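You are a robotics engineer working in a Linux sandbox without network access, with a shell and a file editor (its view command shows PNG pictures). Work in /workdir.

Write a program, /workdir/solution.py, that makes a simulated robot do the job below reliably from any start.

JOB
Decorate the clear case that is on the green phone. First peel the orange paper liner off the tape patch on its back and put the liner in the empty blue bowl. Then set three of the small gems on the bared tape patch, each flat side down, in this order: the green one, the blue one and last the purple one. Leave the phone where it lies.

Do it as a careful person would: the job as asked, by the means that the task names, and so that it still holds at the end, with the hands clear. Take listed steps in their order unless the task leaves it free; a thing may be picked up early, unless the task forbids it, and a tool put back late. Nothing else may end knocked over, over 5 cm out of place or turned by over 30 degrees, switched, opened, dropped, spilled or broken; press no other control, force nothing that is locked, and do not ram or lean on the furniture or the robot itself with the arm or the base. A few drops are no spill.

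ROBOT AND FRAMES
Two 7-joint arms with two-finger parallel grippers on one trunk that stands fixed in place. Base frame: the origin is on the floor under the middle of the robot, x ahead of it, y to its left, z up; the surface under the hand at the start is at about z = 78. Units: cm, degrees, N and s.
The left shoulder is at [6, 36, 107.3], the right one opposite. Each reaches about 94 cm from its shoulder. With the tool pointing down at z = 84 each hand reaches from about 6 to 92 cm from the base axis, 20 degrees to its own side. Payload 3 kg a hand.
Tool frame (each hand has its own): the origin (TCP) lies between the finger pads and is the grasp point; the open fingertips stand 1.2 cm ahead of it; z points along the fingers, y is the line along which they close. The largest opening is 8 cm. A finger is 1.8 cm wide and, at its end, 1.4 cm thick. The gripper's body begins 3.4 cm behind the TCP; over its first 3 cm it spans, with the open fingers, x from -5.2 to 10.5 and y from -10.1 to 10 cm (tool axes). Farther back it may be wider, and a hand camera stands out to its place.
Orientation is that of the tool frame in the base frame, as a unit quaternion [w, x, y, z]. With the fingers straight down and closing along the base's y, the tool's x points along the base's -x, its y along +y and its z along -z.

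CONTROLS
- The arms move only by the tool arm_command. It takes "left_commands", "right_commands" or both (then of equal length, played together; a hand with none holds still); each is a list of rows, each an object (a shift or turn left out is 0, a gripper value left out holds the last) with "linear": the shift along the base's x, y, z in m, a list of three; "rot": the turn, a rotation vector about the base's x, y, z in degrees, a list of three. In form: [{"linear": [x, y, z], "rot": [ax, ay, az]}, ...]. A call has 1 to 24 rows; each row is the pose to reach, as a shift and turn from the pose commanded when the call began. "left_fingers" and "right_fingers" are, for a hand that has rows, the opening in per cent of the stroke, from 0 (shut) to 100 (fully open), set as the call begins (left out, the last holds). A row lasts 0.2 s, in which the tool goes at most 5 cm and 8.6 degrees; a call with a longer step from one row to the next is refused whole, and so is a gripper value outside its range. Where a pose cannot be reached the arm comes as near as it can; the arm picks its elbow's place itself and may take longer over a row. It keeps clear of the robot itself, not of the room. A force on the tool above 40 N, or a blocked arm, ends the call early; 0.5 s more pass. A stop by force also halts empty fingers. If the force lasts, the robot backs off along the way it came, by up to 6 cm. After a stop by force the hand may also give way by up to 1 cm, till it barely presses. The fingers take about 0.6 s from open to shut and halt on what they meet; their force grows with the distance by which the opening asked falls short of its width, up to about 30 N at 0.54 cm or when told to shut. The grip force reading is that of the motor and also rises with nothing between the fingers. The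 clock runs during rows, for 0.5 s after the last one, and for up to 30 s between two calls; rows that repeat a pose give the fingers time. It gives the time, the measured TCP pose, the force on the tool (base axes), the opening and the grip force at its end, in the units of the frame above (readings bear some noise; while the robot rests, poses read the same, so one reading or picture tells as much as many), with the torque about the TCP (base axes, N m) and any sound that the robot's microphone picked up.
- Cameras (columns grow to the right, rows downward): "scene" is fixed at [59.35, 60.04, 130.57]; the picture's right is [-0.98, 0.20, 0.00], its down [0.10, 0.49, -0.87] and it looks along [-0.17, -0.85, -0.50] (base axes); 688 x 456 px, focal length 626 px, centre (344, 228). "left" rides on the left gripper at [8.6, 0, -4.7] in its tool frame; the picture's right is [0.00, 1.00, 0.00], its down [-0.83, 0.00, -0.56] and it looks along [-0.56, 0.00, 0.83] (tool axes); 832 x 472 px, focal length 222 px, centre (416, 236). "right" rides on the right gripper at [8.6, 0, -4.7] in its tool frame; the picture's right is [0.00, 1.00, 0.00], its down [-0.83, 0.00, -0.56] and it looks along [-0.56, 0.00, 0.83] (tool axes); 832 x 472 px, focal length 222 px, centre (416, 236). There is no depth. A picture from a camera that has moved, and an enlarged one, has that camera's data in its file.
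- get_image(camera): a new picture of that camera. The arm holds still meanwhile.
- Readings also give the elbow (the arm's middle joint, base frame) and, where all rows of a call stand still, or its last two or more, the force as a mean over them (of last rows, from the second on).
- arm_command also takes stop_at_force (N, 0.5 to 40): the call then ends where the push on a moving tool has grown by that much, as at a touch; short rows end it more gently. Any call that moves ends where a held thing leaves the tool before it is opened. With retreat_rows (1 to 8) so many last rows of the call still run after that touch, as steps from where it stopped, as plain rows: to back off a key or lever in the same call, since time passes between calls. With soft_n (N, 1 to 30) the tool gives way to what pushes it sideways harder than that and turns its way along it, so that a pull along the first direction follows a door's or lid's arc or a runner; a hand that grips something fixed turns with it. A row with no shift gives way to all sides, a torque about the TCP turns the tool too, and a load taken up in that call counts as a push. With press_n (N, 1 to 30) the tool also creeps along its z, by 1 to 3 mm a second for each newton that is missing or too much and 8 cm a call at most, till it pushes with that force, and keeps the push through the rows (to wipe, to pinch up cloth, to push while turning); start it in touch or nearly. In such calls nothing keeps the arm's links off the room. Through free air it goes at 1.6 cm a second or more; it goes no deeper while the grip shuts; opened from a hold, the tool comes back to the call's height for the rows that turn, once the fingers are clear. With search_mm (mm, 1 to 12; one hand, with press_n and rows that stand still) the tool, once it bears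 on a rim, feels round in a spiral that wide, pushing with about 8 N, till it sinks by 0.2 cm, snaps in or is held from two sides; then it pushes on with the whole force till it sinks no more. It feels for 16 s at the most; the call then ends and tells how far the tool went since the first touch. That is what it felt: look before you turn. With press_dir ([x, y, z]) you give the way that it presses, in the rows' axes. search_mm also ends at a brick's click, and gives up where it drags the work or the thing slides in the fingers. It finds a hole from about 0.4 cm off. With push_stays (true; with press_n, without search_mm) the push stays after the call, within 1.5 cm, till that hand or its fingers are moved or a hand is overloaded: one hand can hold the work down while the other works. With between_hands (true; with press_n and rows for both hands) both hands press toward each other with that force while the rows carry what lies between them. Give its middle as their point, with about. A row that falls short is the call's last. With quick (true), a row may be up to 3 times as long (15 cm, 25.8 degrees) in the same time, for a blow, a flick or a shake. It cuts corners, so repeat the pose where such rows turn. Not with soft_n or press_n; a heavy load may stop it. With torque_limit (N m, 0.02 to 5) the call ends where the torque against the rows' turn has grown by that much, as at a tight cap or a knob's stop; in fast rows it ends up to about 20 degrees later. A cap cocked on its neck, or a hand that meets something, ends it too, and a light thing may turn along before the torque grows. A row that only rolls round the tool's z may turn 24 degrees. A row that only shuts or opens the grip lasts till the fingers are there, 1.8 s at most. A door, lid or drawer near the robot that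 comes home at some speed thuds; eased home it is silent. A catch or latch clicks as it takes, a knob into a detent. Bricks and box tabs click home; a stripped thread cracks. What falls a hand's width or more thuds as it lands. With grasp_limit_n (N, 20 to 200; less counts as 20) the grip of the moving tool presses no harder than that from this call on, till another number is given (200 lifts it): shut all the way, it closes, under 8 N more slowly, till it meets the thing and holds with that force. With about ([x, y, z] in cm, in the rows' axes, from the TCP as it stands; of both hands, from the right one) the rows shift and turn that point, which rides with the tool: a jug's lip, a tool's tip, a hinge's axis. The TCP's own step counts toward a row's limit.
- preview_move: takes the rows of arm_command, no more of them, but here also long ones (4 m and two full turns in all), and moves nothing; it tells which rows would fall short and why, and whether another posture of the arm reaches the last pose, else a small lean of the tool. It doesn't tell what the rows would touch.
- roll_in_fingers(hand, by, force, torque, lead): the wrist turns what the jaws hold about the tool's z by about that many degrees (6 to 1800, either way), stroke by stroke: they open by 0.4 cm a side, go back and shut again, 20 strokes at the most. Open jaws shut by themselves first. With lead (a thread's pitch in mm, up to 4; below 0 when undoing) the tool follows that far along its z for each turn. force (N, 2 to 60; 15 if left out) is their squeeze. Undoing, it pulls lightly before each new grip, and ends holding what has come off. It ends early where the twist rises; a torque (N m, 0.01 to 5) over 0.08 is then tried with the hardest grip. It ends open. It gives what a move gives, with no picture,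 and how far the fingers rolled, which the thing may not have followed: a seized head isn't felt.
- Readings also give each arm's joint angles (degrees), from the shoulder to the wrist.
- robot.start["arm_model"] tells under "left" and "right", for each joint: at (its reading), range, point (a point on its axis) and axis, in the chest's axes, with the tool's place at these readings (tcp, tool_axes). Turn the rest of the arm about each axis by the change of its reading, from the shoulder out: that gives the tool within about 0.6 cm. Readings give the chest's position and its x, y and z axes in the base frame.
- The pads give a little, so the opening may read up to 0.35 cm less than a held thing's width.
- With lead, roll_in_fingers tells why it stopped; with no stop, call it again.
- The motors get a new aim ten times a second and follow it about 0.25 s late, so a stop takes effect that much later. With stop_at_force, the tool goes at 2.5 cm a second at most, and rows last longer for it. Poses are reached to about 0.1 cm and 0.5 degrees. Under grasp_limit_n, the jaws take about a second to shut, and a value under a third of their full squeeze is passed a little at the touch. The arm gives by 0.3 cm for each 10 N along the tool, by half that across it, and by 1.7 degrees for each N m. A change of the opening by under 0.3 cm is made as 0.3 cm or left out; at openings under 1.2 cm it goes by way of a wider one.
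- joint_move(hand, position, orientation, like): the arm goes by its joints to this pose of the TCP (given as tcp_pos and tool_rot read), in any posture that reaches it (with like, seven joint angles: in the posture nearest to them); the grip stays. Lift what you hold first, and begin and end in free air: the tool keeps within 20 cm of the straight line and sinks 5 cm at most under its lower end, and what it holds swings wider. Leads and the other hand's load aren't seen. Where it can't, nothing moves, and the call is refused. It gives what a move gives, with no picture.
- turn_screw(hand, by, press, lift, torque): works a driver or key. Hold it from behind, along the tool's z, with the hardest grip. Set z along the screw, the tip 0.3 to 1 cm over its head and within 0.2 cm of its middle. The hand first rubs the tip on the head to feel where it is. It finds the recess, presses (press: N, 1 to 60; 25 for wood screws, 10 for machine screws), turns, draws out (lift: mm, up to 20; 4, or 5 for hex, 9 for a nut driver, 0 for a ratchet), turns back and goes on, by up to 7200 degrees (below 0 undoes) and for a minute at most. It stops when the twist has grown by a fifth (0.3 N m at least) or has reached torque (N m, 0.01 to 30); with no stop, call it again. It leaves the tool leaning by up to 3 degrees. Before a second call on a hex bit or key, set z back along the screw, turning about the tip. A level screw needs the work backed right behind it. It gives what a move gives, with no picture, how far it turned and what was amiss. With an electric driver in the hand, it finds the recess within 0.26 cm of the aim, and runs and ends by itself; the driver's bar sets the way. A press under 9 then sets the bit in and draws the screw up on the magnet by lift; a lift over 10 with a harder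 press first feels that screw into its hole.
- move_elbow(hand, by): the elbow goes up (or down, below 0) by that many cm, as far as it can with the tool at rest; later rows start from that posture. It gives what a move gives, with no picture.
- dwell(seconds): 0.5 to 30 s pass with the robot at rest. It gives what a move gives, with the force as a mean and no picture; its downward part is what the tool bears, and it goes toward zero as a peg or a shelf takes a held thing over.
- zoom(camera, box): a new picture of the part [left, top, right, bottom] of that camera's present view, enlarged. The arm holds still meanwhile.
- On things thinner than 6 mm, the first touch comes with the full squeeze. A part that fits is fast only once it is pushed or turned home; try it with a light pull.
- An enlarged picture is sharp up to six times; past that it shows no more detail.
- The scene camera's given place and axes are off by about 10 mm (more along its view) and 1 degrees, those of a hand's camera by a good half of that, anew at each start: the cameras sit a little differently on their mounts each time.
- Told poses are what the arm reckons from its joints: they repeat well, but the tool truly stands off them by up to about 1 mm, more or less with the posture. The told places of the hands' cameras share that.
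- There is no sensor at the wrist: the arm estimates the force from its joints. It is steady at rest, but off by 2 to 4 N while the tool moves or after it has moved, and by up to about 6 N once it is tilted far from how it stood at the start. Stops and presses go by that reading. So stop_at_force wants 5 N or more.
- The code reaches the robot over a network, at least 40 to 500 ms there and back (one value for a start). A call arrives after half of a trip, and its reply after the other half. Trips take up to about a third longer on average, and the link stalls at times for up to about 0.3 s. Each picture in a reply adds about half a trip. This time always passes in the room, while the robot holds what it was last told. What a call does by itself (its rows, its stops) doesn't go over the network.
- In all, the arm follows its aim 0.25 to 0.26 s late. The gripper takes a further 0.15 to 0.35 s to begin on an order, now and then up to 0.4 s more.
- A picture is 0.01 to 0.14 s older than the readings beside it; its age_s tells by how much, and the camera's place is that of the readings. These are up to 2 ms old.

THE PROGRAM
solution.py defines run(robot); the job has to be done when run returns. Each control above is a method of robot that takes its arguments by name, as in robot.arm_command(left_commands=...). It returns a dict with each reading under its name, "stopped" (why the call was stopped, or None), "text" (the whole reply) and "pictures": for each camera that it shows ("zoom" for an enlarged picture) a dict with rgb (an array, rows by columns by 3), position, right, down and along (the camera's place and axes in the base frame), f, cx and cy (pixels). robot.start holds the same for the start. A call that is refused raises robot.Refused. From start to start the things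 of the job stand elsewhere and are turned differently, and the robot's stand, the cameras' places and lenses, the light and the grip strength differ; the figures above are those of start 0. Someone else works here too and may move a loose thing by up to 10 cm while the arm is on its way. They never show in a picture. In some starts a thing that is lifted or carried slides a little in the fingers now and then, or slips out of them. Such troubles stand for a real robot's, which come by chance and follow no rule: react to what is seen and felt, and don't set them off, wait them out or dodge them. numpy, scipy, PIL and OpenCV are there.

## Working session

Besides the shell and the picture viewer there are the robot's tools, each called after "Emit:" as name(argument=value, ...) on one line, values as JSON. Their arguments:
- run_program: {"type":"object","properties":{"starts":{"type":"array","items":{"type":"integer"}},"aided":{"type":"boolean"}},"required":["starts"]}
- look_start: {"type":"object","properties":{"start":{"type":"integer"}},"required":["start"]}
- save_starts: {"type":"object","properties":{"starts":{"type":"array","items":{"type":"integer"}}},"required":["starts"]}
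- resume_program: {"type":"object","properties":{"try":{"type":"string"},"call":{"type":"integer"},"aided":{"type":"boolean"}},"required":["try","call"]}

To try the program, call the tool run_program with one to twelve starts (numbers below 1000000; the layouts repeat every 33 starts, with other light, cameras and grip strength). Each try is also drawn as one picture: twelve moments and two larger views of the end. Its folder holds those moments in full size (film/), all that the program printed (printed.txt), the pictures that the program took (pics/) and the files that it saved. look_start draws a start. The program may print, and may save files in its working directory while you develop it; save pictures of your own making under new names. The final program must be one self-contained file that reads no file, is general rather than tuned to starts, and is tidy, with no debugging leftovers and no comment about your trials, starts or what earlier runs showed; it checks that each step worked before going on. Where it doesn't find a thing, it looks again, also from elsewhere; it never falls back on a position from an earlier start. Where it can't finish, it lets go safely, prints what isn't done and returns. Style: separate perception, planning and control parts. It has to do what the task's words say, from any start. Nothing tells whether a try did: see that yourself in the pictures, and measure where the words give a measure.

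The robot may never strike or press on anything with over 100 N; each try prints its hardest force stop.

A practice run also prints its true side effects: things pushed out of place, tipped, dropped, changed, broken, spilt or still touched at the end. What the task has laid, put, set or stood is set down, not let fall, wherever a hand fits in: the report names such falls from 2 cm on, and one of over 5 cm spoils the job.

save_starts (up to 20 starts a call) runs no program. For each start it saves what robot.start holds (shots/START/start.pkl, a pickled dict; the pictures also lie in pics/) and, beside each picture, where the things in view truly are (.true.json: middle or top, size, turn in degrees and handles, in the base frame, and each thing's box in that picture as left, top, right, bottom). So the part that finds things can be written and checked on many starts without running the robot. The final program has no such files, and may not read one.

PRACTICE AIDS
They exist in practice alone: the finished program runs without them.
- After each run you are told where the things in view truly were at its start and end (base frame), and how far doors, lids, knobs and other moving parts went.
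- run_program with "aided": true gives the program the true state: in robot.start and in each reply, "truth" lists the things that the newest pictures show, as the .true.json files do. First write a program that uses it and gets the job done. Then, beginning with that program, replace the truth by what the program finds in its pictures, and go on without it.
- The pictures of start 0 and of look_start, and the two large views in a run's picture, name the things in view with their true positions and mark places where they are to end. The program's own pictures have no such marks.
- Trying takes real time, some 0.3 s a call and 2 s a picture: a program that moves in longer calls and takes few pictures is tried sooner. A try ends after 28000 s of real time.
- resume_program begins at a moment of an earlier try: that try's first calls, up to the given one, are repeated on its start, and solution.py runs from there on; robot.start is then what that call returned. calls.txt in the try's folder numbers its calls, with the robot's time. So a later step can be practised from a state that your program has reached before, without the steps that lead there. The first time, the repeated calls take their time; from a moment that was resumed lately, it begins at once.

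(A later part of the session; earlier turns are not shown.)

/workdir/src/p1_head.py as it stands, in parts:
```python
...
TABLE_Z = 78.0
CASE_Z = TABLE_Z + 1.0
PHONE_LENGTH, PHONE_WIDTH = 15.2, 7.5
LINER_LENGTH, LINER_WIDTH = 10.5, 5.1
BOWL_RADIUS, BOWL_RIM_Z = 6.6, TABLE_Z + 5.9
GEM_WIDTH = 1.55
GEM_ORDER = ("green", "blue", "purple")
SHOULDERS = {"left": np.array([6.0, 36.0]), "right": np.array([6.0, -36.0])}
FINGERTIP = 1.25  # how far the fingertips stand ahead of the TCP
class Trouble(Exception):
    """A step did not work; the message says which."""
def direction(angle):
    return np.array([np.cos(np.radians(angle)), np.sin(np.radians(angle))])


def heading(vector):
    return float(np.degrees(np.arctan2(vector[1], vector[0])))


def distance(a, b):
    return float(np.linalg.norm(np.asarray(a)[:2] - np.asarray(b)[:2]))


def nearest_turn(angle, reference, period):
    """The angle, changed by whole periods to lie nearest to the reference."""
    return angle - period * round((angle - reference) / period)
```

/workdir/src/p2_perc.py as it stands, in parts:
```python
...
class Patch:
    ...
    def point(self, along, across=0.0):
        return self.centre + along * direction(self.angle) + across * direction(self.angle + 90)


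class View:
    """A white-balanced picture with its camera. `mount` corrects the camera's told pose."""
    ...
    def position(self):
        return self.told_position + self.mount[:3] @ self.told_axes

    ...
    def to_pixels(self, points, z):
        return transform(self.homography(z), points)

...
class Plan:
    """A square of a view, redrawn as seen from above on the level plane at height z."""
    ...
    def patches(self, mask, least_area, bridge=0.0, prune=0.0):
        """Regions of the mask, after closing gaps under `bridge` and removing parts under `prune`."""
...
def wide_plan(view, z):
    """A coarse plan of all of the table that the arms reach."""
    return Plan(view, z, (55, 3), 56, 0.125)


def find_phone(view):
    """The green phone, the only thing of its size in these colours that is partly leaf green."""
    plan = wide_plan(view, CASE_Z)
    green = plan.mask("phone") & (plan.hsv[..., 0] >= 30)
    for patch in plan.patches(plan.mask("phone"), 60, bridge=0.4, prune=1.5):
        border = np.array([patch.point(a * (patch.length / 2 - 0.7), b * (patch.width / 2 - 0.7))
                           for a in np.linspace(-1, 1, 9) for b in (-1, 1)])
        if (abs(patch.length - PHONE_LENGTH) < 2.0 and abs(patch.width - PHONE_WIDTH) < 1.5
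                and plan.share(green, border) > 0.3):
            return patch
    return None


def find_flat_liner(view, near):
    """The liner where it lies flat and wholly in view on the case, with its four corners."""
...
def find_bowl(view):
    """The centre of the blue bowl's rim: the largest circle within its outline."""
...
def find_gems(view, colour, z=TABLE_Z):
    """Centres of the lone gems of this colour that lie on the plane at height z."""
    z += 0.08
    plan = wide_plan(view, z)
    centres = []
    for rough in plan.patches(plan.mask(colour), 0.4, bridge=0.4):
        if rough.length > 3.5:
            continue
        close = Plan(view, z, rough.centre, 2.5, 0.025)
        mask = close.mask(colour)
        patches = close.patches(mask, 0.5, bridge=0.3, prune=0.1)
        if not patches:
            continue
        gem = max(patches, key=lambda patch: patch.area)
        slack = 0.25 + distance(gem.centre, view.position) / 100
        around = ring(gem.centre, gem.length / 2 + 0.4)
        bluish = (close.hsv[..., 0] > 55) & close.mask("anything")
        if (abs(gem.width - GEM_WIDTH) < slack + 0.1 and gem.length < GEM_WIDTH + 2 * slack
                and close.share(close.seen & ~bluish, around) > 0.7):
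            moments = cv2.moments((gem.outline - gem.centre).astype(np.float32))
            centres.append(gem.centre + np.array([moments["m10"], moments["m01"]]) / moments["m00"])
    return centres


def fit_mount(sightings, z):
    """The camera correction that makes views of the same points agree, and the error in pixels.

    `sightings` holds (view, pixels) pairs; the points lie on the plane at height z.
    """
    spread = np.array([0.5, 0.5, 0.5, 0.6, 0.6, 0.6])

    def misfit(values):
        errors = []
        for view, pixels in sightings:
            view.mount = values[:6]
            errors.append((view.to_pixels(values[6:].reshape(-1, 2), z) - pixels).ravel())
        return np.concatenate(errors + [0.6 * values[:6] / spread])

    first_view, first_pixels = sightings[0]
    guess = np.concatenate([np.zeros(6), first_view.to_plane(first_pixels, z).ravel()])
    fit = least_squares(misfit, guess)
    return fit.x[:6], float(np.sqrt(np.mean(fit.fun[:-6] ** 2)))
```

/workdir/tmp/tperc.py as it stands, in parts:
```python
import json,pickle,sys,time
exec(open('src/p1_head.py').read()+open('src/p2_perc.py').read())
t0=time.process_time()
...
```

```bash
cd /workdir && python3 - <<'E'
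s=open('src/p2_perc.py').read()
s=s.replace('''        if rough.length > 3.5:
            continue
''','''        if rough.length > 3.5 or not clear_sight(view, rough.centre):
            continue
''')
s=s.replace('''def find_phone(view):''','''def clear_sight(view, place):
    """Whether the place lies within the arms' reach and is not seen at a grazing angle."""
    return (min(distance(place, shoulder) for shoulder in SHOULDERS.values()) < 86
            and distance(place, view.position) < 2.4 * (view.position[2] - TABLE_Z))


def find_phone(view):''')
s=s.replace('''def fit_mount(''','''def find_loose_liner(view):
    """The liner wherever it lies outside the bowl, flat or bent."""
    plan = wide_plan(view, TABLE_Z + 0.7)
    for patch in plan.patches(plan.mask("liner") & (plan.hsv[..., 0] < 23), 14, bridge=0.4, prune=0.6):
        if 5 < patch.length < 14 and patch.width < 8 and clear_sight(view, patch.centre):
            return patch
    return None


def liner_lies_in(view, bowl):
    """Whether a view from above the bowl shows the liner within the rim."""
    plan = Plan(view, BOWL_RIM_Z, bowl, BOWL_RADIUS, 0.05)
    inside = np.linalg.norm(plan.points(plan.mask("liner")) - bowl, axis=1) < BOWL_RADIUS - 0.5
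    return inside.sum() * plan.cell ** 2 > 6


def find_clutter(view, gem, z):
    """Points of other coloured things that lie round a gem."""
    plan = Plan(view, z + 0.4, gem, 6, 0.1)
    mask = cv2.morphologyEx(plan.mask("anything").astype(np.uint8), cv2.MORPH_OPEN, np.ones((3, 3), np.uint8))
    points = plan.points(mask > 0)
    return points[np.linalg.norm(points - gem, axis=1) > 1.4]


def fit_mount(''')
open('src/p2_perc.py','w').write(s)
E
cat > src/p3_plan.py <<'E'
# ---------------------------------------------------------------------------------------------
# Planning
# ---------------------------------------------------------------------------------------------

TRAVEL_Z = BOWL_RIM_Z + 5.0  # fingertip heights
SIGHTING_HEIGHT = 6.5
CARRY_Z = TABLE_Z + 2.4
UPRIGHT_REACH = 78.5  # farther from its shoulder, a hand has to lean outward
GEM_SPACING = 2.9
GEM_OPENING = 2.7


@dataclass(frozen=True)
class Pose:
    """Where the middle of the fingertips is, with the fingers pointing down.

    At yaw 0 the camera looks along +x. A positive lean swings the fingertips away from it.
    """
    x: float
    y: float
    z: float
    yaw: float
    lean: float = 0.0

    @property
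    def place(self):
        return np.array([self.x, self.y])

    @property
    def rotation(self):
        return Rotation.from_euler("ZY", [self.yaw, 180 - self.lean], degrees=True)

    @property
    def tcp(self):
        return np.array([self.x, self.y, self.z]) - self.rotation.apply([0, 0, FINGERTIP])

    def at(self, place):
        return replace(self, x=float(place[0]), y=float(place[1]))

    def level(self, z):
        return replace(self, z=float(z))


PARKED = {"left": Pose(44, 48, 102, -30), "right": Pose(44, -48, 102, 30)}
VANTAGE_POINTS = (
    ("left", Pose(33, 13, 103, 0)), ("left", Pose(56, 20, 100, 0)),
    ("right", Pose(31, -12, 103, 0)), ("right", Pose(58, -10, 100, 0)),
    ("left", Pose(40, 38, 100, -10)), ("left", Pose(42, 22, 98, -140)), ("left", Pose(66, 30, 96, -60)),
    ("right", Pose(40, -30, 100, 0)), ("right", Pose(42, -6, 98, 150)), ("right", Pose(70, -8, 96, 70)),
)

# Boxes of the hand above the fingers: x range and half width in tool axes, and underside above the TCP.
HAND_BOXES = (((-2.3, 2.3), 10.1, 3.4), ((-5.2, -2.3), 2.2, 4.4), ((2.3, 10.5), 2.2, 5.0))


def interpolate(poses, step, turn=7.0):
    """Poses along straight lines through the given ones, at most `step` and `turn` apart."""
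    path = []
    for start, goal in zip(poses, poses[1:]):
        a, b = (np.array([p.x, p.y, p.z, p.yaw, p.lean]) for p in (start, goal))
        count = np.ceil(max(np.linalg.norm((b - a)[:3]) / step, np.linalg.norm((b - a)[3:]) / turn, 1))
        path += [Pose(*(a + (b - a) * (k + 1) / count)) for k in range(int(count))]
    return path


def outward(side, place):
    return heading(np.asarray(place) - SHOULDERS[side])


def reaching(side, place, z, yaw=None):
    """A pose over the place, leaning outward as far as its distance from the shoulder demands."""
    yaw = outward(side, place) if yaw is None else yaw
    excess = max(0.0, distance(place, SHOULDERS[side]) - UPRIGHT_REACH)
    gain = 22 * np.cos(np.radians(yaw - outward(side, place)))
    lean = np.degrees(np.arcsin(np.clip(excess / gain, -0.4, 0.4))) if abs(gain) > 1 else 0.0
    return Pose(float(place[0]), float(place[1]), float(z), float(yaw), float(lean))


def choose_side(*places):
    """The arm for which all these places lie most easily between too near and too far."""
    def strain(side):
        reaches = np.array([distance(place, SHOULDERS[side]) for place in places])
        return (np.abs(reaches - 55).mean() + 6 * np.maximum(0, reaches - UPRIGHT_REACH).sum()
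                + 12 * np.maximum(0, 34 - reaches).sum())
    return min(SHOULDERS, key=strain)


def bowl_clearance(pose, bowl):
    """The least distance between the underside of the hand and the bowl."""
    points = [(x, y, -height) for (back, front), half, height in HAND_BOXES
              for x in np.linspace(back, front, 7) for y in np.linspace(-half, half, 21)]
    points = pose.tcp + pose.rotation.apply(points)
    beside = np.linalg.norm(points[:, :2] - bowl, axis=1) - BOWL_RADIUS
    return float(np.maximum(beside, points[:, 2] - BOWL_RIM_Z).min())


def finger_clearance(pose, clutter):
    """The least distance between the opened fingers and things that lie about."""
    if not len(clutter):
        return np.inf
    local = np.abs((clutter - pose.place) @ np.array([direction(pose.yaw), direction(pose.yaw + 90)]).T)
    return float(np.linalg.norm(np.maximum(local - [0.9, GEM_OPENING / 2 + 1.4], 0), axis=1).min())


def gem_grips(side, gem, z, bowl, clutter, tried):
    """Poses for taking a gem, the best first: clear of the bowl and clutter, upright, and untried."""
    middle = outward(side, gem)
    turns = np.arange(-100, 190, 10) * (1 if side == "right" else -1)
    rated = []
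    for turn in turns:
        upright = reaching(side, gem, z, middle + turn)
        for extra in (0, 3, 6, 9):
            pose = replace(upright, lean=upright.lean + extra)
            cost = (abs(turn) / 60 + 0.5 * abs(pose.lean)
                    + 40 * max(0.0, 0.6 - bowl_clearance(pose, bowl))
                    + 4 * max(0.0, 1.5 - finger_clearance(pose, clutter))
                    + 2 * sum(abs(nearest_turn(pose.yaw - yaw, 0, 180)) < 25 for yaw in tried))
            rated.append((cost, pose))
    rated.sort(key=lambda entry: entry[0])
    return [pose for _, pose in rated if bowl_clearance(pose, bowl) > 0.1]


def way_round(start, goal, bowl):
    """Places to pass so that low fingers keep clear of the bowl between start and goal."""
    radius = BOWL_RADIUS + 5.5
    length = distance(start, goal)
    along = direction(heading(goal - start))
    across = np.array([-along[1], along[0]])
    ahead, aside = (bowl - start) @ along, (bowl - start) @ across
    away = -1.0 if aside > 0 else 1.0
    arc = [(ahead + radius * np.sin(a), aside + away * radius * np.cos(a))
           for a in np.radians(np.arange(-75, 76, 15))]
    return [start + s * along + d * across for s, d in arc if 0 < s < length and d * away > 0]


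def free_slot(tape, taken):
    """The next place in a row along the tape that leaves room for the fingers."""
    slots = [tape.point(along) for along in np.arange(-GEM_SPACING, LINER_LENGTH / 2 - 1.4, 0.1)]
    return max(slots, key=lambda slot: min([distance(slot, gem) for gem in taken] + [GEM_SPACING - 0.05]))


def peel_path(side, grip):
    """Up and over the liner, so that it rolls off the tape without dragging the phone."""
    return [reaching(side, grip.place + forward * direction(grip.yaw), grip.z + up, grip.yaw)
            for forward, up in ((0, 1), (1, 2.5), (3, 4.5), (5, 7), (7, 10), (8, 13))]


E
cat > src/p4_ctrl.py <<'E'
# ---------------------------------------------------------------------------------------------
# Control
# ---------------------------------------------------------------------------------------------

ROWS_PER_CALL = 24
FULL_OPENING = 8.0


class Hand:
    """One arm with its gripper and camera."""

    def __init__(self, robot, side):
        self.robot, self.side = robot, side
        self.reading = robot.start
        self.mount = np.zeros(6)
        self.yaw_hint = 0.0

    def read(self, name):
        return self.reading[f"{self.side}_{name}"]

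    @property
    def rotation(self):
        w, x, y, z = self.read("tool_rot")
        return Rotation.from_quat([x, y, z, w])

    @property
    def pose(self):
        axes = self.rotation.as_matrix()
        yaw = nearest_turn(heading(axes[:, 1]) - 90, self.yaw_hint, 360)
        lean = np.degrees(np.arcsin(axes[:2, 2] @ direction(yaw)))
        return Pose(*(self.read("tcp_pos") + FINGERTIP * axes[:, 2]), yaw, lean)

    @property
    def holds_gem(self):
        return self.read("grasp_force") > 0.6 and 1.1 < self.read("finger_gap") < 1.75

    @property
    def holds_liner(self):
        return self.read("grasp_force") > 10 and self.read("finger_gap") > 0.07

    def look(self):
        return View(self.robot.get_image(camera=self.side)["pictures"][self.side], self.mount)

    def row(self, pose):
        return {"linear": ((pose.tcp - self.read("tcp_pos")) / 100).tolist(),
                "rot": (pose.rotation * self.rotation.inv()).as_rotvec(degrees=True).tolist()}

    def command(self, rows, opening=None, **options):
        options[f"{self.side}_commands"] = rows
        if opening is not None:
            options[f"{self.side}_fingers"] = 100 * opening / FULL_OPENING
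        self.reading = self.robot.arm_command(**options)
        return not self.reading["stopped"]

    def can_reach(self, *waypoints):
        """Whether the arm could follow these poses from where it stands."""
        rows, start = [], self.pose
        for pose in waypoints:
            row = self.row(pose)
            if abs(pose.yaw - start.yaw) > 170:
                row["rot"] = [0.0, 0.0, pose.yaw - start.yaw]
            rows.append(row)
        return "fall short" not in self.robot.preview_move(**{f"{self.side}_commands": rows})["text"]

    def follow(self, *waypoints, step=4.0, **options):
        """Moves along straight lines; False if something stopped the hand."""
        path = interpolate([self.pose, *waypoints], step)
        for first in range(0, len(path), ROWS_PER_CALL):
            part = path[first:first + ROWS_PER_CALL]
            self.yaw_hint = (part[0].yaw + part[-1].yaw) / 2
            if not self.command([self.row(pose) for pose in part], **options):
                return False
        return True

    def move(self, *waypoints, tolerance=0.7, **options):
        """Moves through free air and makes sure that the hand got there."""
        if not self.follow(*waypoints, **options):
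            raise Trouble(f"the {self.side} hand was stopped: {self.reading['stopped']}")
        if np.linalg.norm(waypoints[-1].tcp - self.read("tcp_pos")) > tolerance:
            raise Trouble(f"the {self.side} hand fell short of its goal")

    def travel(self, goal, **options):
        """Goes up, across above everything on the table, and down."""
        here = self.pose
        self.move(here.level(max(here.z, TRAVEL_Z)), goal.level(max(goal.z, TRAVEL_Z)), goal, **options)

    def rest(self, rows=4, **options):
        self.command([{"linear": [0.0, 0.0, 0.0]}] * rows, **options)

    def set_opening(self, opening, **options):
        self.rest(opening=opening, **options)

    def touch_down(self, over, surface):
        """Lowers the fingertips till they bear lightly; gives the pose in which they do."""
        if self.follow(over.level(surface + 0.9), step=0.5, stop_at_force=8):
            if self.follow(over.level(surface - 0.9), step=0.05, stop_at_force=5):
                raise Trouble("the fingers met no surface")
        self.rest(press_n=4)
        return over.level(self.pose.z)

    def close_gently(self, start, end):
        """Slides the fingertips together over a surface, in the least steps that the jaws make."""
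        for opening in np.arange(start - 0.32, end - 0.01, -0.32):
            self.set_opening(opening, press_n=4)

    def spring_fingers(self, opening):
        """Sets the jaws a little narrower than a gem, so that they can be pushed over its rim.

        The jaws squeeze hard on anything wider than the opening asked, which shoots a domed gem
        out. They leave out very small changes, so asking for slightly more keeps them springy.
        """
        for allowance in (0.13, 0.09):
            self.set_opening(opening + 0.65)
            self.set_opening(opening)
            self.set_opening(opening + allowance)
            if self.read("finger_gap") < opening + 0.15:
                return
        raise Trouble("the jaws did not keep their opening")


E
cat > src/p5_job.py <<'E'
# ---------------------------------------------------------------------------------------------
# The job
# ---------------------------------------------------------------------------------------------

ATTEMPTS = 8


class Job:
    """The steps of the job, with what the hands' cameras have last shown."""

    def __init__(self, robot):
        self.robot = robot
        self.hands = {side: Hand(robot, side) for side in SHOULDERS}
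        self.places = {}       # "bowl" and the gems' colours
        self.ranges = {}       # from how far each of them was seen
        self.phone = None
        self.tape_offset = 0.0  # of the tape's centre from the phone's, along the phone
        self.on_tape = {}
        self.tried_yaws = []

    # ----- looking -----

    def note(self, name, place, view):
        """Keeps the closest sighting of a thing, or a newer one if the thing has moved."""
        seen_from = np.linalg.norm(view.position - [*place, TABLE_Z])
        if (name not in self.places or seen_from < self.ranges[name] + 5
                or distance(place, self.places[name]) > 0.04 * seen_from):
            self.places[name], self.ranges[name] = place, seen_from

    def look(self, hand):
        view = hand.look()
        phone = find_phone(view)
        if phone is not None:
            if self.phone is not None:
                phone.angle = nearest_turn(phone.angle, self.phone.angle, 180)
            self.phone = phone
        bowl = find_bowl(view)
        if bowl is not None:
            self.note("bowl", bowl, view)
        for colour in GEM_ORDER:
            gem = self.see_gem(view, colour)
            if gem is not None:
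                self.note(colour, gem, view)
        return view

    def on_phone(self, place):
        return bool((np.abs(self.phone.local(place)) < [PHONE_LENGTH / 2, PHONE_WIDTH / 2]).all())

    def see_gem(self, view, colour):
        """The gem of this colour that is nearest to the camera, on the table or on the case."""
        gems = find_gems(view, colour)
        if self.phone is not None:
            gems = ([gem for gem in find_gems(view, colour, CASE_Z) if self.on_phone(gem)] or gems)
        return min(gems, key=lambda gem: distance(gem, view.position), default=None)

    def search(self, what, found):
        """Looks from one place after another till `found(view)` gives something."""
        for side, pose in VANTAGE_POINTS:
            hand = self.take_hand(side)
            hand.travel(pose, tolerance=5, opening=FULL_OPENING)
            result = found(self.look(hand))
            if result is not None:
                return result
        raise Trouble(f"the {what} was not found")

    def locate(self, name):
        if name not in self.places:
            self.search(name if name == "bowl" else f"{name} gem", lambda view: self.places.get(name))
        return self.places[name]

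    def view_phone(self, hand):
        """Looks at the phone from above and gives that view."""
        for yaw_change in (0, 40, -40):
            place = self.phone.point(-1.5)
            earlier = self.phone
            hand.travel(reaching(hand.side, place, CASE_Z + 13, outward(hand.side, place) + yaw_change))
            view = self.look(hand)
            if self.phone is not earlier:
                return view
        self.phone = None
        self.search("phone", lambda view: self.phone)
        raise Trouble("the phone was not where it had been seen")

    @property
    def tape(self):
        return replace(self.phone, centre=self.phone.point(self.tape_offset))

    def lies_on_tape(self, gem):
        margin = GEM_WIDTH / 2
        return bool((np.abs(self.tape.local(gem)) < [LINER_LENGTH / 2 - margin, LINER_WIDTH / 2 - margin]).all())

    # ----- the hands -----

    def take_hand(self, side):
        """Gives one hand, after moving the other out of its way."""
        for other in self.hands.values():
            if other.side != side and distance(other.pose.place, PARKED[other.side].place) > 5:
                other.travel(PARKED[other.side], tolerance=5)
        return self.hands[side]

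    def let_go(self):
        """Sets down whatever a hand still holds and lifts both hands clear."""
        for hand in self.hands.values():
            if hand.holds_gem or hand.holds_liner:
                hand.follow(hand.pose.level(TABLE_Z - 0.3), step=0.2, stop_at_force=5)
                hand.set_opening(GEM_OPENING)
            if hand.pose.z < TRAVEL_Z:
                hand.follow(hand.pose.level(TRAVEL_Z), step=1.5)

    def persist(self, step, *arguments):
        """Runs a step till it works; each attempt begins by looking afresh."""
        for attempt in range(ATTEMPTS):
            try:
                return step(*arguments, attempt)
            except (Trouble, self.robot.Refused) as trouble:
                self.let_go()
                if attempt == ATTEMPTS - 1:
                    raise Trouble(str(trouble)) from trouble
                print(f"Trying again: {trouble}.")

    # ----- getting ready -----

    def calibrate(self, side, attempt):
        """Finds how a hand's camera truly sits, from several views of the liner's corners."""
        hand = self.take_hand(side)
        if self.phone is None:
            self.look(hand)
        if self.phone is None:
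            self.search("phone", lambda view: self.phone)
            hand = self.take_hand(side)
        hand.set_opening(FULL_OPENING)
        self.view_phone(hand)
        place = self.phone.point(-2.5)
        sightings = []
        for turn, height in ((-55, 14), (-55, 6), (0, 6), (55, 6), (55, 14)):
            hand.move(reaching(side, place, CASE_Z + height, outward(side, place) + turn), tolerance=3)
            view = hand.look()
            found = find_flat_liner(view, self.phone.centre)
            if found is not None:
                corners = found[1][np.argsort([heading(c) for c in self.phone.local(found[1] + self.phone.centre - found[0].centre)])]
                sightings.append((view, view.to_pixels(corners, CASE_Z)))
        if len(sightings) < 4:
            raise Trouble("the liner was not seen from enough sides")
        mount, error = fit_mount(sightings, CASE_Z)
        if error > 1.5:
            raise Trouble("the views of the liner do not agree")
        hand.mount = mount
        self.places.clear()
        view = self.view_phone(hand)
        found = find_flat_liner(view, self.phone.centre)
        if found is None:
            raise Trouble("the liner was not seen on the phone")
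        self.tape_offset = float(self.phone.local(found[0].centre)[0])

    # ----- the liner -----

    def grip_liner(self, hand, over, surface):
        """Pushes the liner's long edges together till it arches up, and shuts on the arch."""
        opening = LINER_WIDTH + 1.0
        contact = hand.touch_down(over, surface)
        hand.close_gently(opening, LINER_WIDTH - 1.6)
        lifted = contact.level(contact.z + 0.3)
        grip = lifted.at(lifted.place + 0.8 * direction(lifted.yaw))
        hand.follow(lifted, step=0.1)
        hand.follow(grip.level(hand.pose.z), step=0.3)
        hand.set_opening(0.0, rows=5)
        if not hand.holds_liner:
            raise Trouble("the fingers did not catch the liner")
        return grip

    def peel_liner(self, hand, attempt):
        inset = (1.5, 2.3, 3.2)[attempt % 3]
        liner = self.tape
        hand.set_opening(LINER_WIDTH + 1.0)
        for _ in range(3):
            over = reaching(hand.side, liner.point(inset - LINER_LENGTH / 2), CASE_Z + SIGHTING_HEIGHT, liner.angle)
            hand.travel(over) if distance(hand.pose.place, over.place) > 5 else hand.move(over)
            found = find_flat_liner(self.look(hand), liner.centre)
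            liner = self.tape if found is None else found[0]
            liner.angle = nearest_turn(liner.angle, self.phone.angle, 180)
            place = liner.point(inset - LINER_LENGTH / 2)
            if distance(place, over.place) < 0.5:
                over = reaching(hand.side, place, over.z, liner.angle)
                hand.move(over.level(CASE_Z + 2))
                grip = self.grip_liner(hand, over, CASE_Z)
                hand.move(*peel_path(hand.side, grip), step=0.4, tolerance=3)
                return
        raise Trouble("the phone did not stay in one place")

    def pick_up_liner(self, hand, liner):
        """Takes the liner where it has come to lie loose."""
        hand.set_opening(LINER_WIDTH + 1.0)
        hand.travel(reaching(hand.side, liner.centre, TABLE_Z + 12))
        liner = find_loose_liner(self.look(hand))
        if liner is None:
            raise Trouble("the loose liner was not seen from above")
        liner.angle = nearest_turn(liner.angle, outward(hand.side, liner.centre), 180)
        over = reaching(hand.side, liner.point(2.0 - liner.length / 2), TRAVEL_Z, liner.angle)
        hand.move(over, over.level(CASE_Z + 3))
        grip = self.grip_liner(hand, over, TABLE_Z)
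        hand.move(grip.level(TRAVEL_Z + 2), step=1.0, tolerance=3)

    def view_bowl(self, hand, yaw):
        """Looks into the bowl from above; gives the view and the bowl's centre."""
        for _ in range(3):
            expected = self.places["bowl"]
            hand.move(reaching(hand.side, expected + 2.0 * direction(yaw), BOWL_RIM_Z + 11, yaw), step=3, tolerance=3)
            view = self.look(hand)
            bowl = find_bowl(view)
            if bowl is None:
                break
            if distance(bowl, expected) < 3:
                return view, bowl
        del self.places["bowl"]
        raise Trouble("the bowl was not where it had been seen")

    def lay_liner_in_bowl(self, hand):
        """The liner stands out ahead of the fingers, so they go in behind the bowl's centre."""
        yaw = outward(hand.side, self.places["bowl"])
        _, bowl = self.view_bowl(hand, yaw)
        if not hand.holds_liner:
            raise Trouble("the liner slipped out of the fingers")
        inside = reaching(hand.side, bowl - 2.5 * direction(yaw), BOWL_RIM_Z - 3.5, yaw)
        hand.move(inside.level(TRAVEL_Z))
        hand.follow(inside, step=0.5, stop_at_force=6)
        hand.set_opening(1.6)
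        hand.set_opening(3.2)
        hand.move(inside.level(TRAVEL_Z), step=1.0)

    def liner_is_in_bowl(self, hand):
        self.locate("bowl")
        hand = self.take_hand(hand.side)
        hand.travel(hand.pose.level(max(hand.pose.z, TRAVEL_Z)))
        return liner_lies_in(*self.view_bowl(hand, outward(hand.side, self.places["bowl"])))

    def remove_liner(self, attempt):
        bowl = self.locate("bowl")
        hand = self.take_hand(choose_side(self.tape.point(-3), self.tape.point(3), bowl))
        if attempt and self.liner_is_in_bowl(hand):
            return
        liner = find_loose_liner(self.view_phone(hand)) or self.search("liner", find_loose_liner)
        if distance(liner.centre, self.tape.centre) < 3:
            self.peel_liner(self.take_hand(hand.side), attempt)
        else:
            hand = self.take_hand(choose_side(liner.centre, bowl))
            self.pick_up_liner(hand, liner)
        if not hand.holds_liner:
            raise Trouble("the liner slipped out of the fingers")
        self.lay_liner_in_bowl(hand)
        if not self.liner_is_in_bowl(hand):
            raise Trouble("the liner is not in the bowl")

    # ----- the gems -----

    def sight_gem(self, hand, colour, tolerance):
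        """Looks at the gem under the hand; gives the view and the gem's place."""
        view = self.look(hand)
        gem = self.see_gem(view, colour)
        if gem is None:
            del self.places[colour]
            raise Trouble(f"the {colour} gem is not where it was seen")
        self.places[colour] = gem
        if distance(gem, hand.pose.place) > tolerance:
            raise Trouble(f"the {colour} gem has moved")
        return view, gem

    def approach_gem(self, hand, colour):
        """Brings the opened fingers over the gem; gives the pose in which to take it."""
        hand.travel(reaching(hand.side, self.places[colour], TABLE_Z + 13), opening=GEM_OPENING, tolerance=3)
        view, gem = self.sight_gem(hand, colour, 6)
        surface = CASE_Z if self.on_phone(gem) else TABLE_Z
        clutter = find_clutter(view, gem, surface)
        grips = gem_grips(hand.side, gem, surface, self.places["bowl"], clutter, self.tried_yaws)
        grip = next((g for g in grips[:12] if hand.can_reach(g.level(TRAVEL_Z), g)), None)
        if grip is None:
            raise Trouble(f"the {colour} gem cannot be reached")
        hand.move(grip.level(TRAVEL_Z), grip.level(surface + SIGHTING_HEIGHT))
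        _, gem = self.sight_gem(hand, colour, 1.0)
        return grip.at(gem)

    def take_gem(self, hand, grip, attempt):
        """Centres the gem between the fingers, then pushes the springy fingers over its rim."""
        self.tried_yaws.append(grip.yaw)
        hand.move(grip.level(grip.z + 2))
        contact = hand.touch_down(grip, grip.z)
        if contact.z > grip.z + 0.33 + np.sin(np.radians(abs(grip.lean))):
            raise Trouble("the fingers came down on something beside the gem")
        for opening in (GEM_WIDTH + 0.8, GEM_WIDTH + 0.45, GEM_WIDTH + 0.1, GEM_WIDTH + 0.5):
            hand.set_opening(opening)
        hand.move(contact.level(contact.z + 0.7), step=0.3)
        hand.spring_fingers(GEM_WIDTH - 0.13 - 0.02 * min(len(self.tried_yaws) - 1, 3))
        hand.move(contact.level(contact.z + 0.4), step=0.1)
        hand.follow(contact.level(contact.z - 0.25), step=0.04)
        hand.rest(rows=2)
        hand.move(contact.level(max(CARRY_Z, contact.z + 1.4)), step=0.3)
        if not hand.holds_gem:
            raise Trouble("the fingers did not hold the gem")

    def carry_gem(self, hand):
        """Carries the gem low over the table to its place above the tape; gives that pose."""
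        for _ in range(3):
            slot = free_slot(self.tape, self.on_tape.values())
            here = hand.pose
            yaw = nearest_turn(self.tape.angle, outward(hand.side, slot), 180)
            over = reaching(hand.side, slot, CARRY_Z, yaw)
            detour = [here.at(place) for place in way_round(here.place, slot, self.places["bowl"])]
            hand.move(*detour, over, step=2.0)
            if not hand.holds_gem:
                raise Trouble("the gem slipped out of the fingers")
            self.check_phone(hand)
            if distance(free_slot(self.tape, self.on_tape.values()), slot) < 1.0:
                return over
        raise Trouble("the phone did not stay in one place")

    def check_phone(self, hand):
        pass

    def gem_is_set(self, hand, colour):
        """Looks at the tape and notes where the gems lie on it."""
        view = self.view_phone(hand)
        gems = {name: self.see_gem(view, name) for name in GEM_ORDER}
        self.on_tape = {name: gem for name, gem in gems.items() if gem is not None and self.lies_on_tape(gem)}
        return colour in self.on_tape

    def set_gem(self, colour, attempt):
        self.locate("bowl")
        gem = self.locate(colour)
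        hand = self.take_hand(choose_side(gem, free_slot(self.tape, self.on_tape.values())))
        if self.on_phone(gem) and self.gem_is_set(hand, colour):
            return
        self.take_gem(hand, self.approach_gem(hand, colour), attempt)
        over = self.carry_gem(hand)
        contact = hand.touch_down(over, CASE_Z)
        hand.set_opening(GEM_WIDTH + 0.5)
        hand.move(contact.level(contact.z + 1.0), step=0.1)
        if not self.gem_is_set(hand, colour):
            raise Trouble(f"the {colour} gem is not on the tape")
        self.tried_yaws.clear()

    # ----- all of it -----

    def run(self):
        steps = [("put the liner in the bowl", self.remove_liner, ())]
        steps += [(f"set the {colour} gem on the tape", self.set_gem, (colour,)) for colour in GEM_ORDER]
        try:
            for side in self.hands:
                self.persist(self.calibrate, side)
            while steps:
                _, step, arguments = steps[0]
                self.persist(step, *arguments)
                steps.pop(0)
            print("The liner is in the bowl and the three gems are on the tape.")
        except Trouble as trouble:
            print(f"Gave up: {trouble}. Not done: {'; '.join(name for name, _, _ in steps)}.")
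        for hand in self.hands.values():
            here = hand.pose
            hand.follow(here.level(max(here.z, TRAVEL_Z)), PARKED[hand.side])


def run(robot):
    Job(robot).run()
E
cat > src/dev.py <<'E'


# ---- dev only ----
import pickle as _pk, traceback as _tb
_log = open('log.txt', 'w')
def LOG(*a): print(*a, file=_log, flush=True)
_truth = {'t': []}
def T(name): return [t for t in _truth['t'] if t['name'] == name]
def _look(self):
    r = self.robot.get_image(camera=self.side)
    _truth['t'] = r.get('truth', [])
    return View(r["pictures"][self.side], self.mount)
Hand.look = _look
_cmd = Hand.command
def _command(self, rows, opening=None, **o):
    ok = _cmd(self, rows, opening, **o)
    p = self.pose
    extra = [l[:200] for l in self.reading['text'].split('\n') if not l.startswith(('clock','left_','right_','chest','left joints','right joints','stops so far'))]
    LOG(f"  {self.reading['clock']} {self.side[0]} n{len(rows)} {'' if opening is None else 'op%.2f' % opening} {o or ''} -> {p.x:.2f},{p.y:.2f},{p.z:.2f} y{p.yaw:.0f} l{p.lean:.1f} gap {self.read('finger_gap')} gf {self.read('grasp_force')} F {self.read('wrist_force')}", (self.reading['stopped'] or '')[20:90], extra if not self.reading['stopped'] and extra else '')
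    return ok
Hand.command = _command
_fm = fit_mount
def fit_mount(s, z):
    m, e = _fm(s, z); LOG('MOUNT', len(s), m.round(2), round(e, 2)); return m, e
def _wrap(name, after=None):
    f = getattr(Job, name)
    def g(self, *a):
        LOG('>', name, [getattr(x, 'side', x) if not isinstance(x, Patch) else 'patch' for x in a])
        try: r = f(self, *a)
        except Trouble as e:
            LOG('TROUBLE in', name, e); raise
        if after: after(self, a, r)
        return r
    setattr(Job, name, g)
def _gem(self, a, r):
    g = r[1]; G = T('flat-back gem')
    if G:
        t = min(G, key=lambda t: distance(t['centre'], g)); e = g - t['centre'][:2]; y = a[0].pose.yaw
        LOG('GEM', a[1], g.round(2), 'err fwd/side', round(e @ direction(y), 2), round(e @ direction(y + 90), 2), 'tilt', t['tilt'])
def _ph(self, a, r):
    for t in T('phone'): LOG('PHONE', t['centre'], t['yaw'], 'seen', self.phone.centre.round(2), round(self.phone.angle, 1), round(self.phone.length, 1), round(self.phone.width, 1), 'off', round(self.tape_offset, 2))
def _bw(self, a, r):
    for t in T('soaking bowl'): LOG('BOWL', t['centre'], 'seen', r[1].round(2))
    for t in T('orange tape liner'): LOG('LINER', t['centre'], t['own_corners'])
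def _set(self, a, r):
    LOG('SET', r, {k: v.round(1).tolist() for k, v in self.on_tape.items()}, [(t['centre'], t['tilt']) for t in T('flat-back gem') if t['centre'][2] > 78.9])
_wrap('sight_gem', _gem); _wrap('view_phone', _ph); _wrap('view_bowl', _bw); _wrap('gem_is_set', _set)
for _n in ('calibrate', 'peel_liner', 'pick_up_liner', 'grip_liner', 'lay_liner_in_bowl', 'search', 'take_gem', 'carry_gem', 'set_gem', 'remove_liner'): _wrap(_n)
E
cat > build.sh <<'E'
#!/bin/bash
# ./build.sh        -> clean solution.py ; ./build.sh dev [extra] -> with logging tail
cd /workdir
cat src/p1_head.py src/p2_perc.py src/p3_plan.py src/p4_ctrl.py src/p5_job.py > solution.py
[ "$1" = dev ] && cat src/dev.py $2 >> solution.py
python3 -m py_compile solution.py
E
chmod +x build.sh; ./build.sh dev; python3 - <<'E'
exec(open('/workdir/src/p1_head.py').read()+open('/workdir/src/p2_perc.py').read()+open('/workdir/src/p3_plan.py').read())
print(Pose(0,0,0,0).rotation.as_matrix().round(2),Pose(0,0,0,30,10).rotation.as_matrix().round(2))
import time;t=time.time()
for b in ([61.4,10],[38.6,10],[50,21.4],[58,18]):
    g=gem_grips('left',np.array([50,10.]),78,np.array(b),np.zeros((0,2)),[]); print(b,[(round(p.yaw),p.lean,round(bowl_clearance(p,np.array(b)),2)) for p in g[:4]])
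print(time.time()-t)
print(way_round(np.array([30,5.]),np.array([65,0.]),np.array([42,0.])))
E
```

```text
[[-1.  0.  0.]
 [ 0.  1.  0.]
 [-0.  0. -1.]] [[-0.85 -0.5   0.15]
 [-0.49  0.87  0.09]
 [-0.17  0.   -0.98]]
[61.4, 10] [(-1, 9.0, 0.55), (-21, 9.0, 0.49), (-41, 9.0, 0.49), (-11, 9.0, 0.49)]
[38.6, 10] [(-181, 9.0, 0.55), (-31, 0.0, 0.35), (-21, 0.0, 0.35), (-11, 0.0, 0.35)]
[50, 21.4] [(49, 9.0, 0.49), (69, 9.0, 0.49), (-61, 0.0, 0.35), (-71, 0.0, 0.35)]
[58, 18] [(29, 9.0, 0.49), (39, 9.0, 0.49), (49, 9.0, 0.49), (59, 9.0, 0.49)]
0.22512269020080566
[array([32.48201014,  7.47113573]), array([34.74,  9.68]), array([37.49274686, 11.22918827]), array([40.55265557, 12.01312591]), array([43.71119841, 11.97838887]), array([46.75312591, 11.12734443]), array([49.47113573,  9.51798986]), array([51.68,  7.26]), array([53.22918827,  4.50725314])]
```

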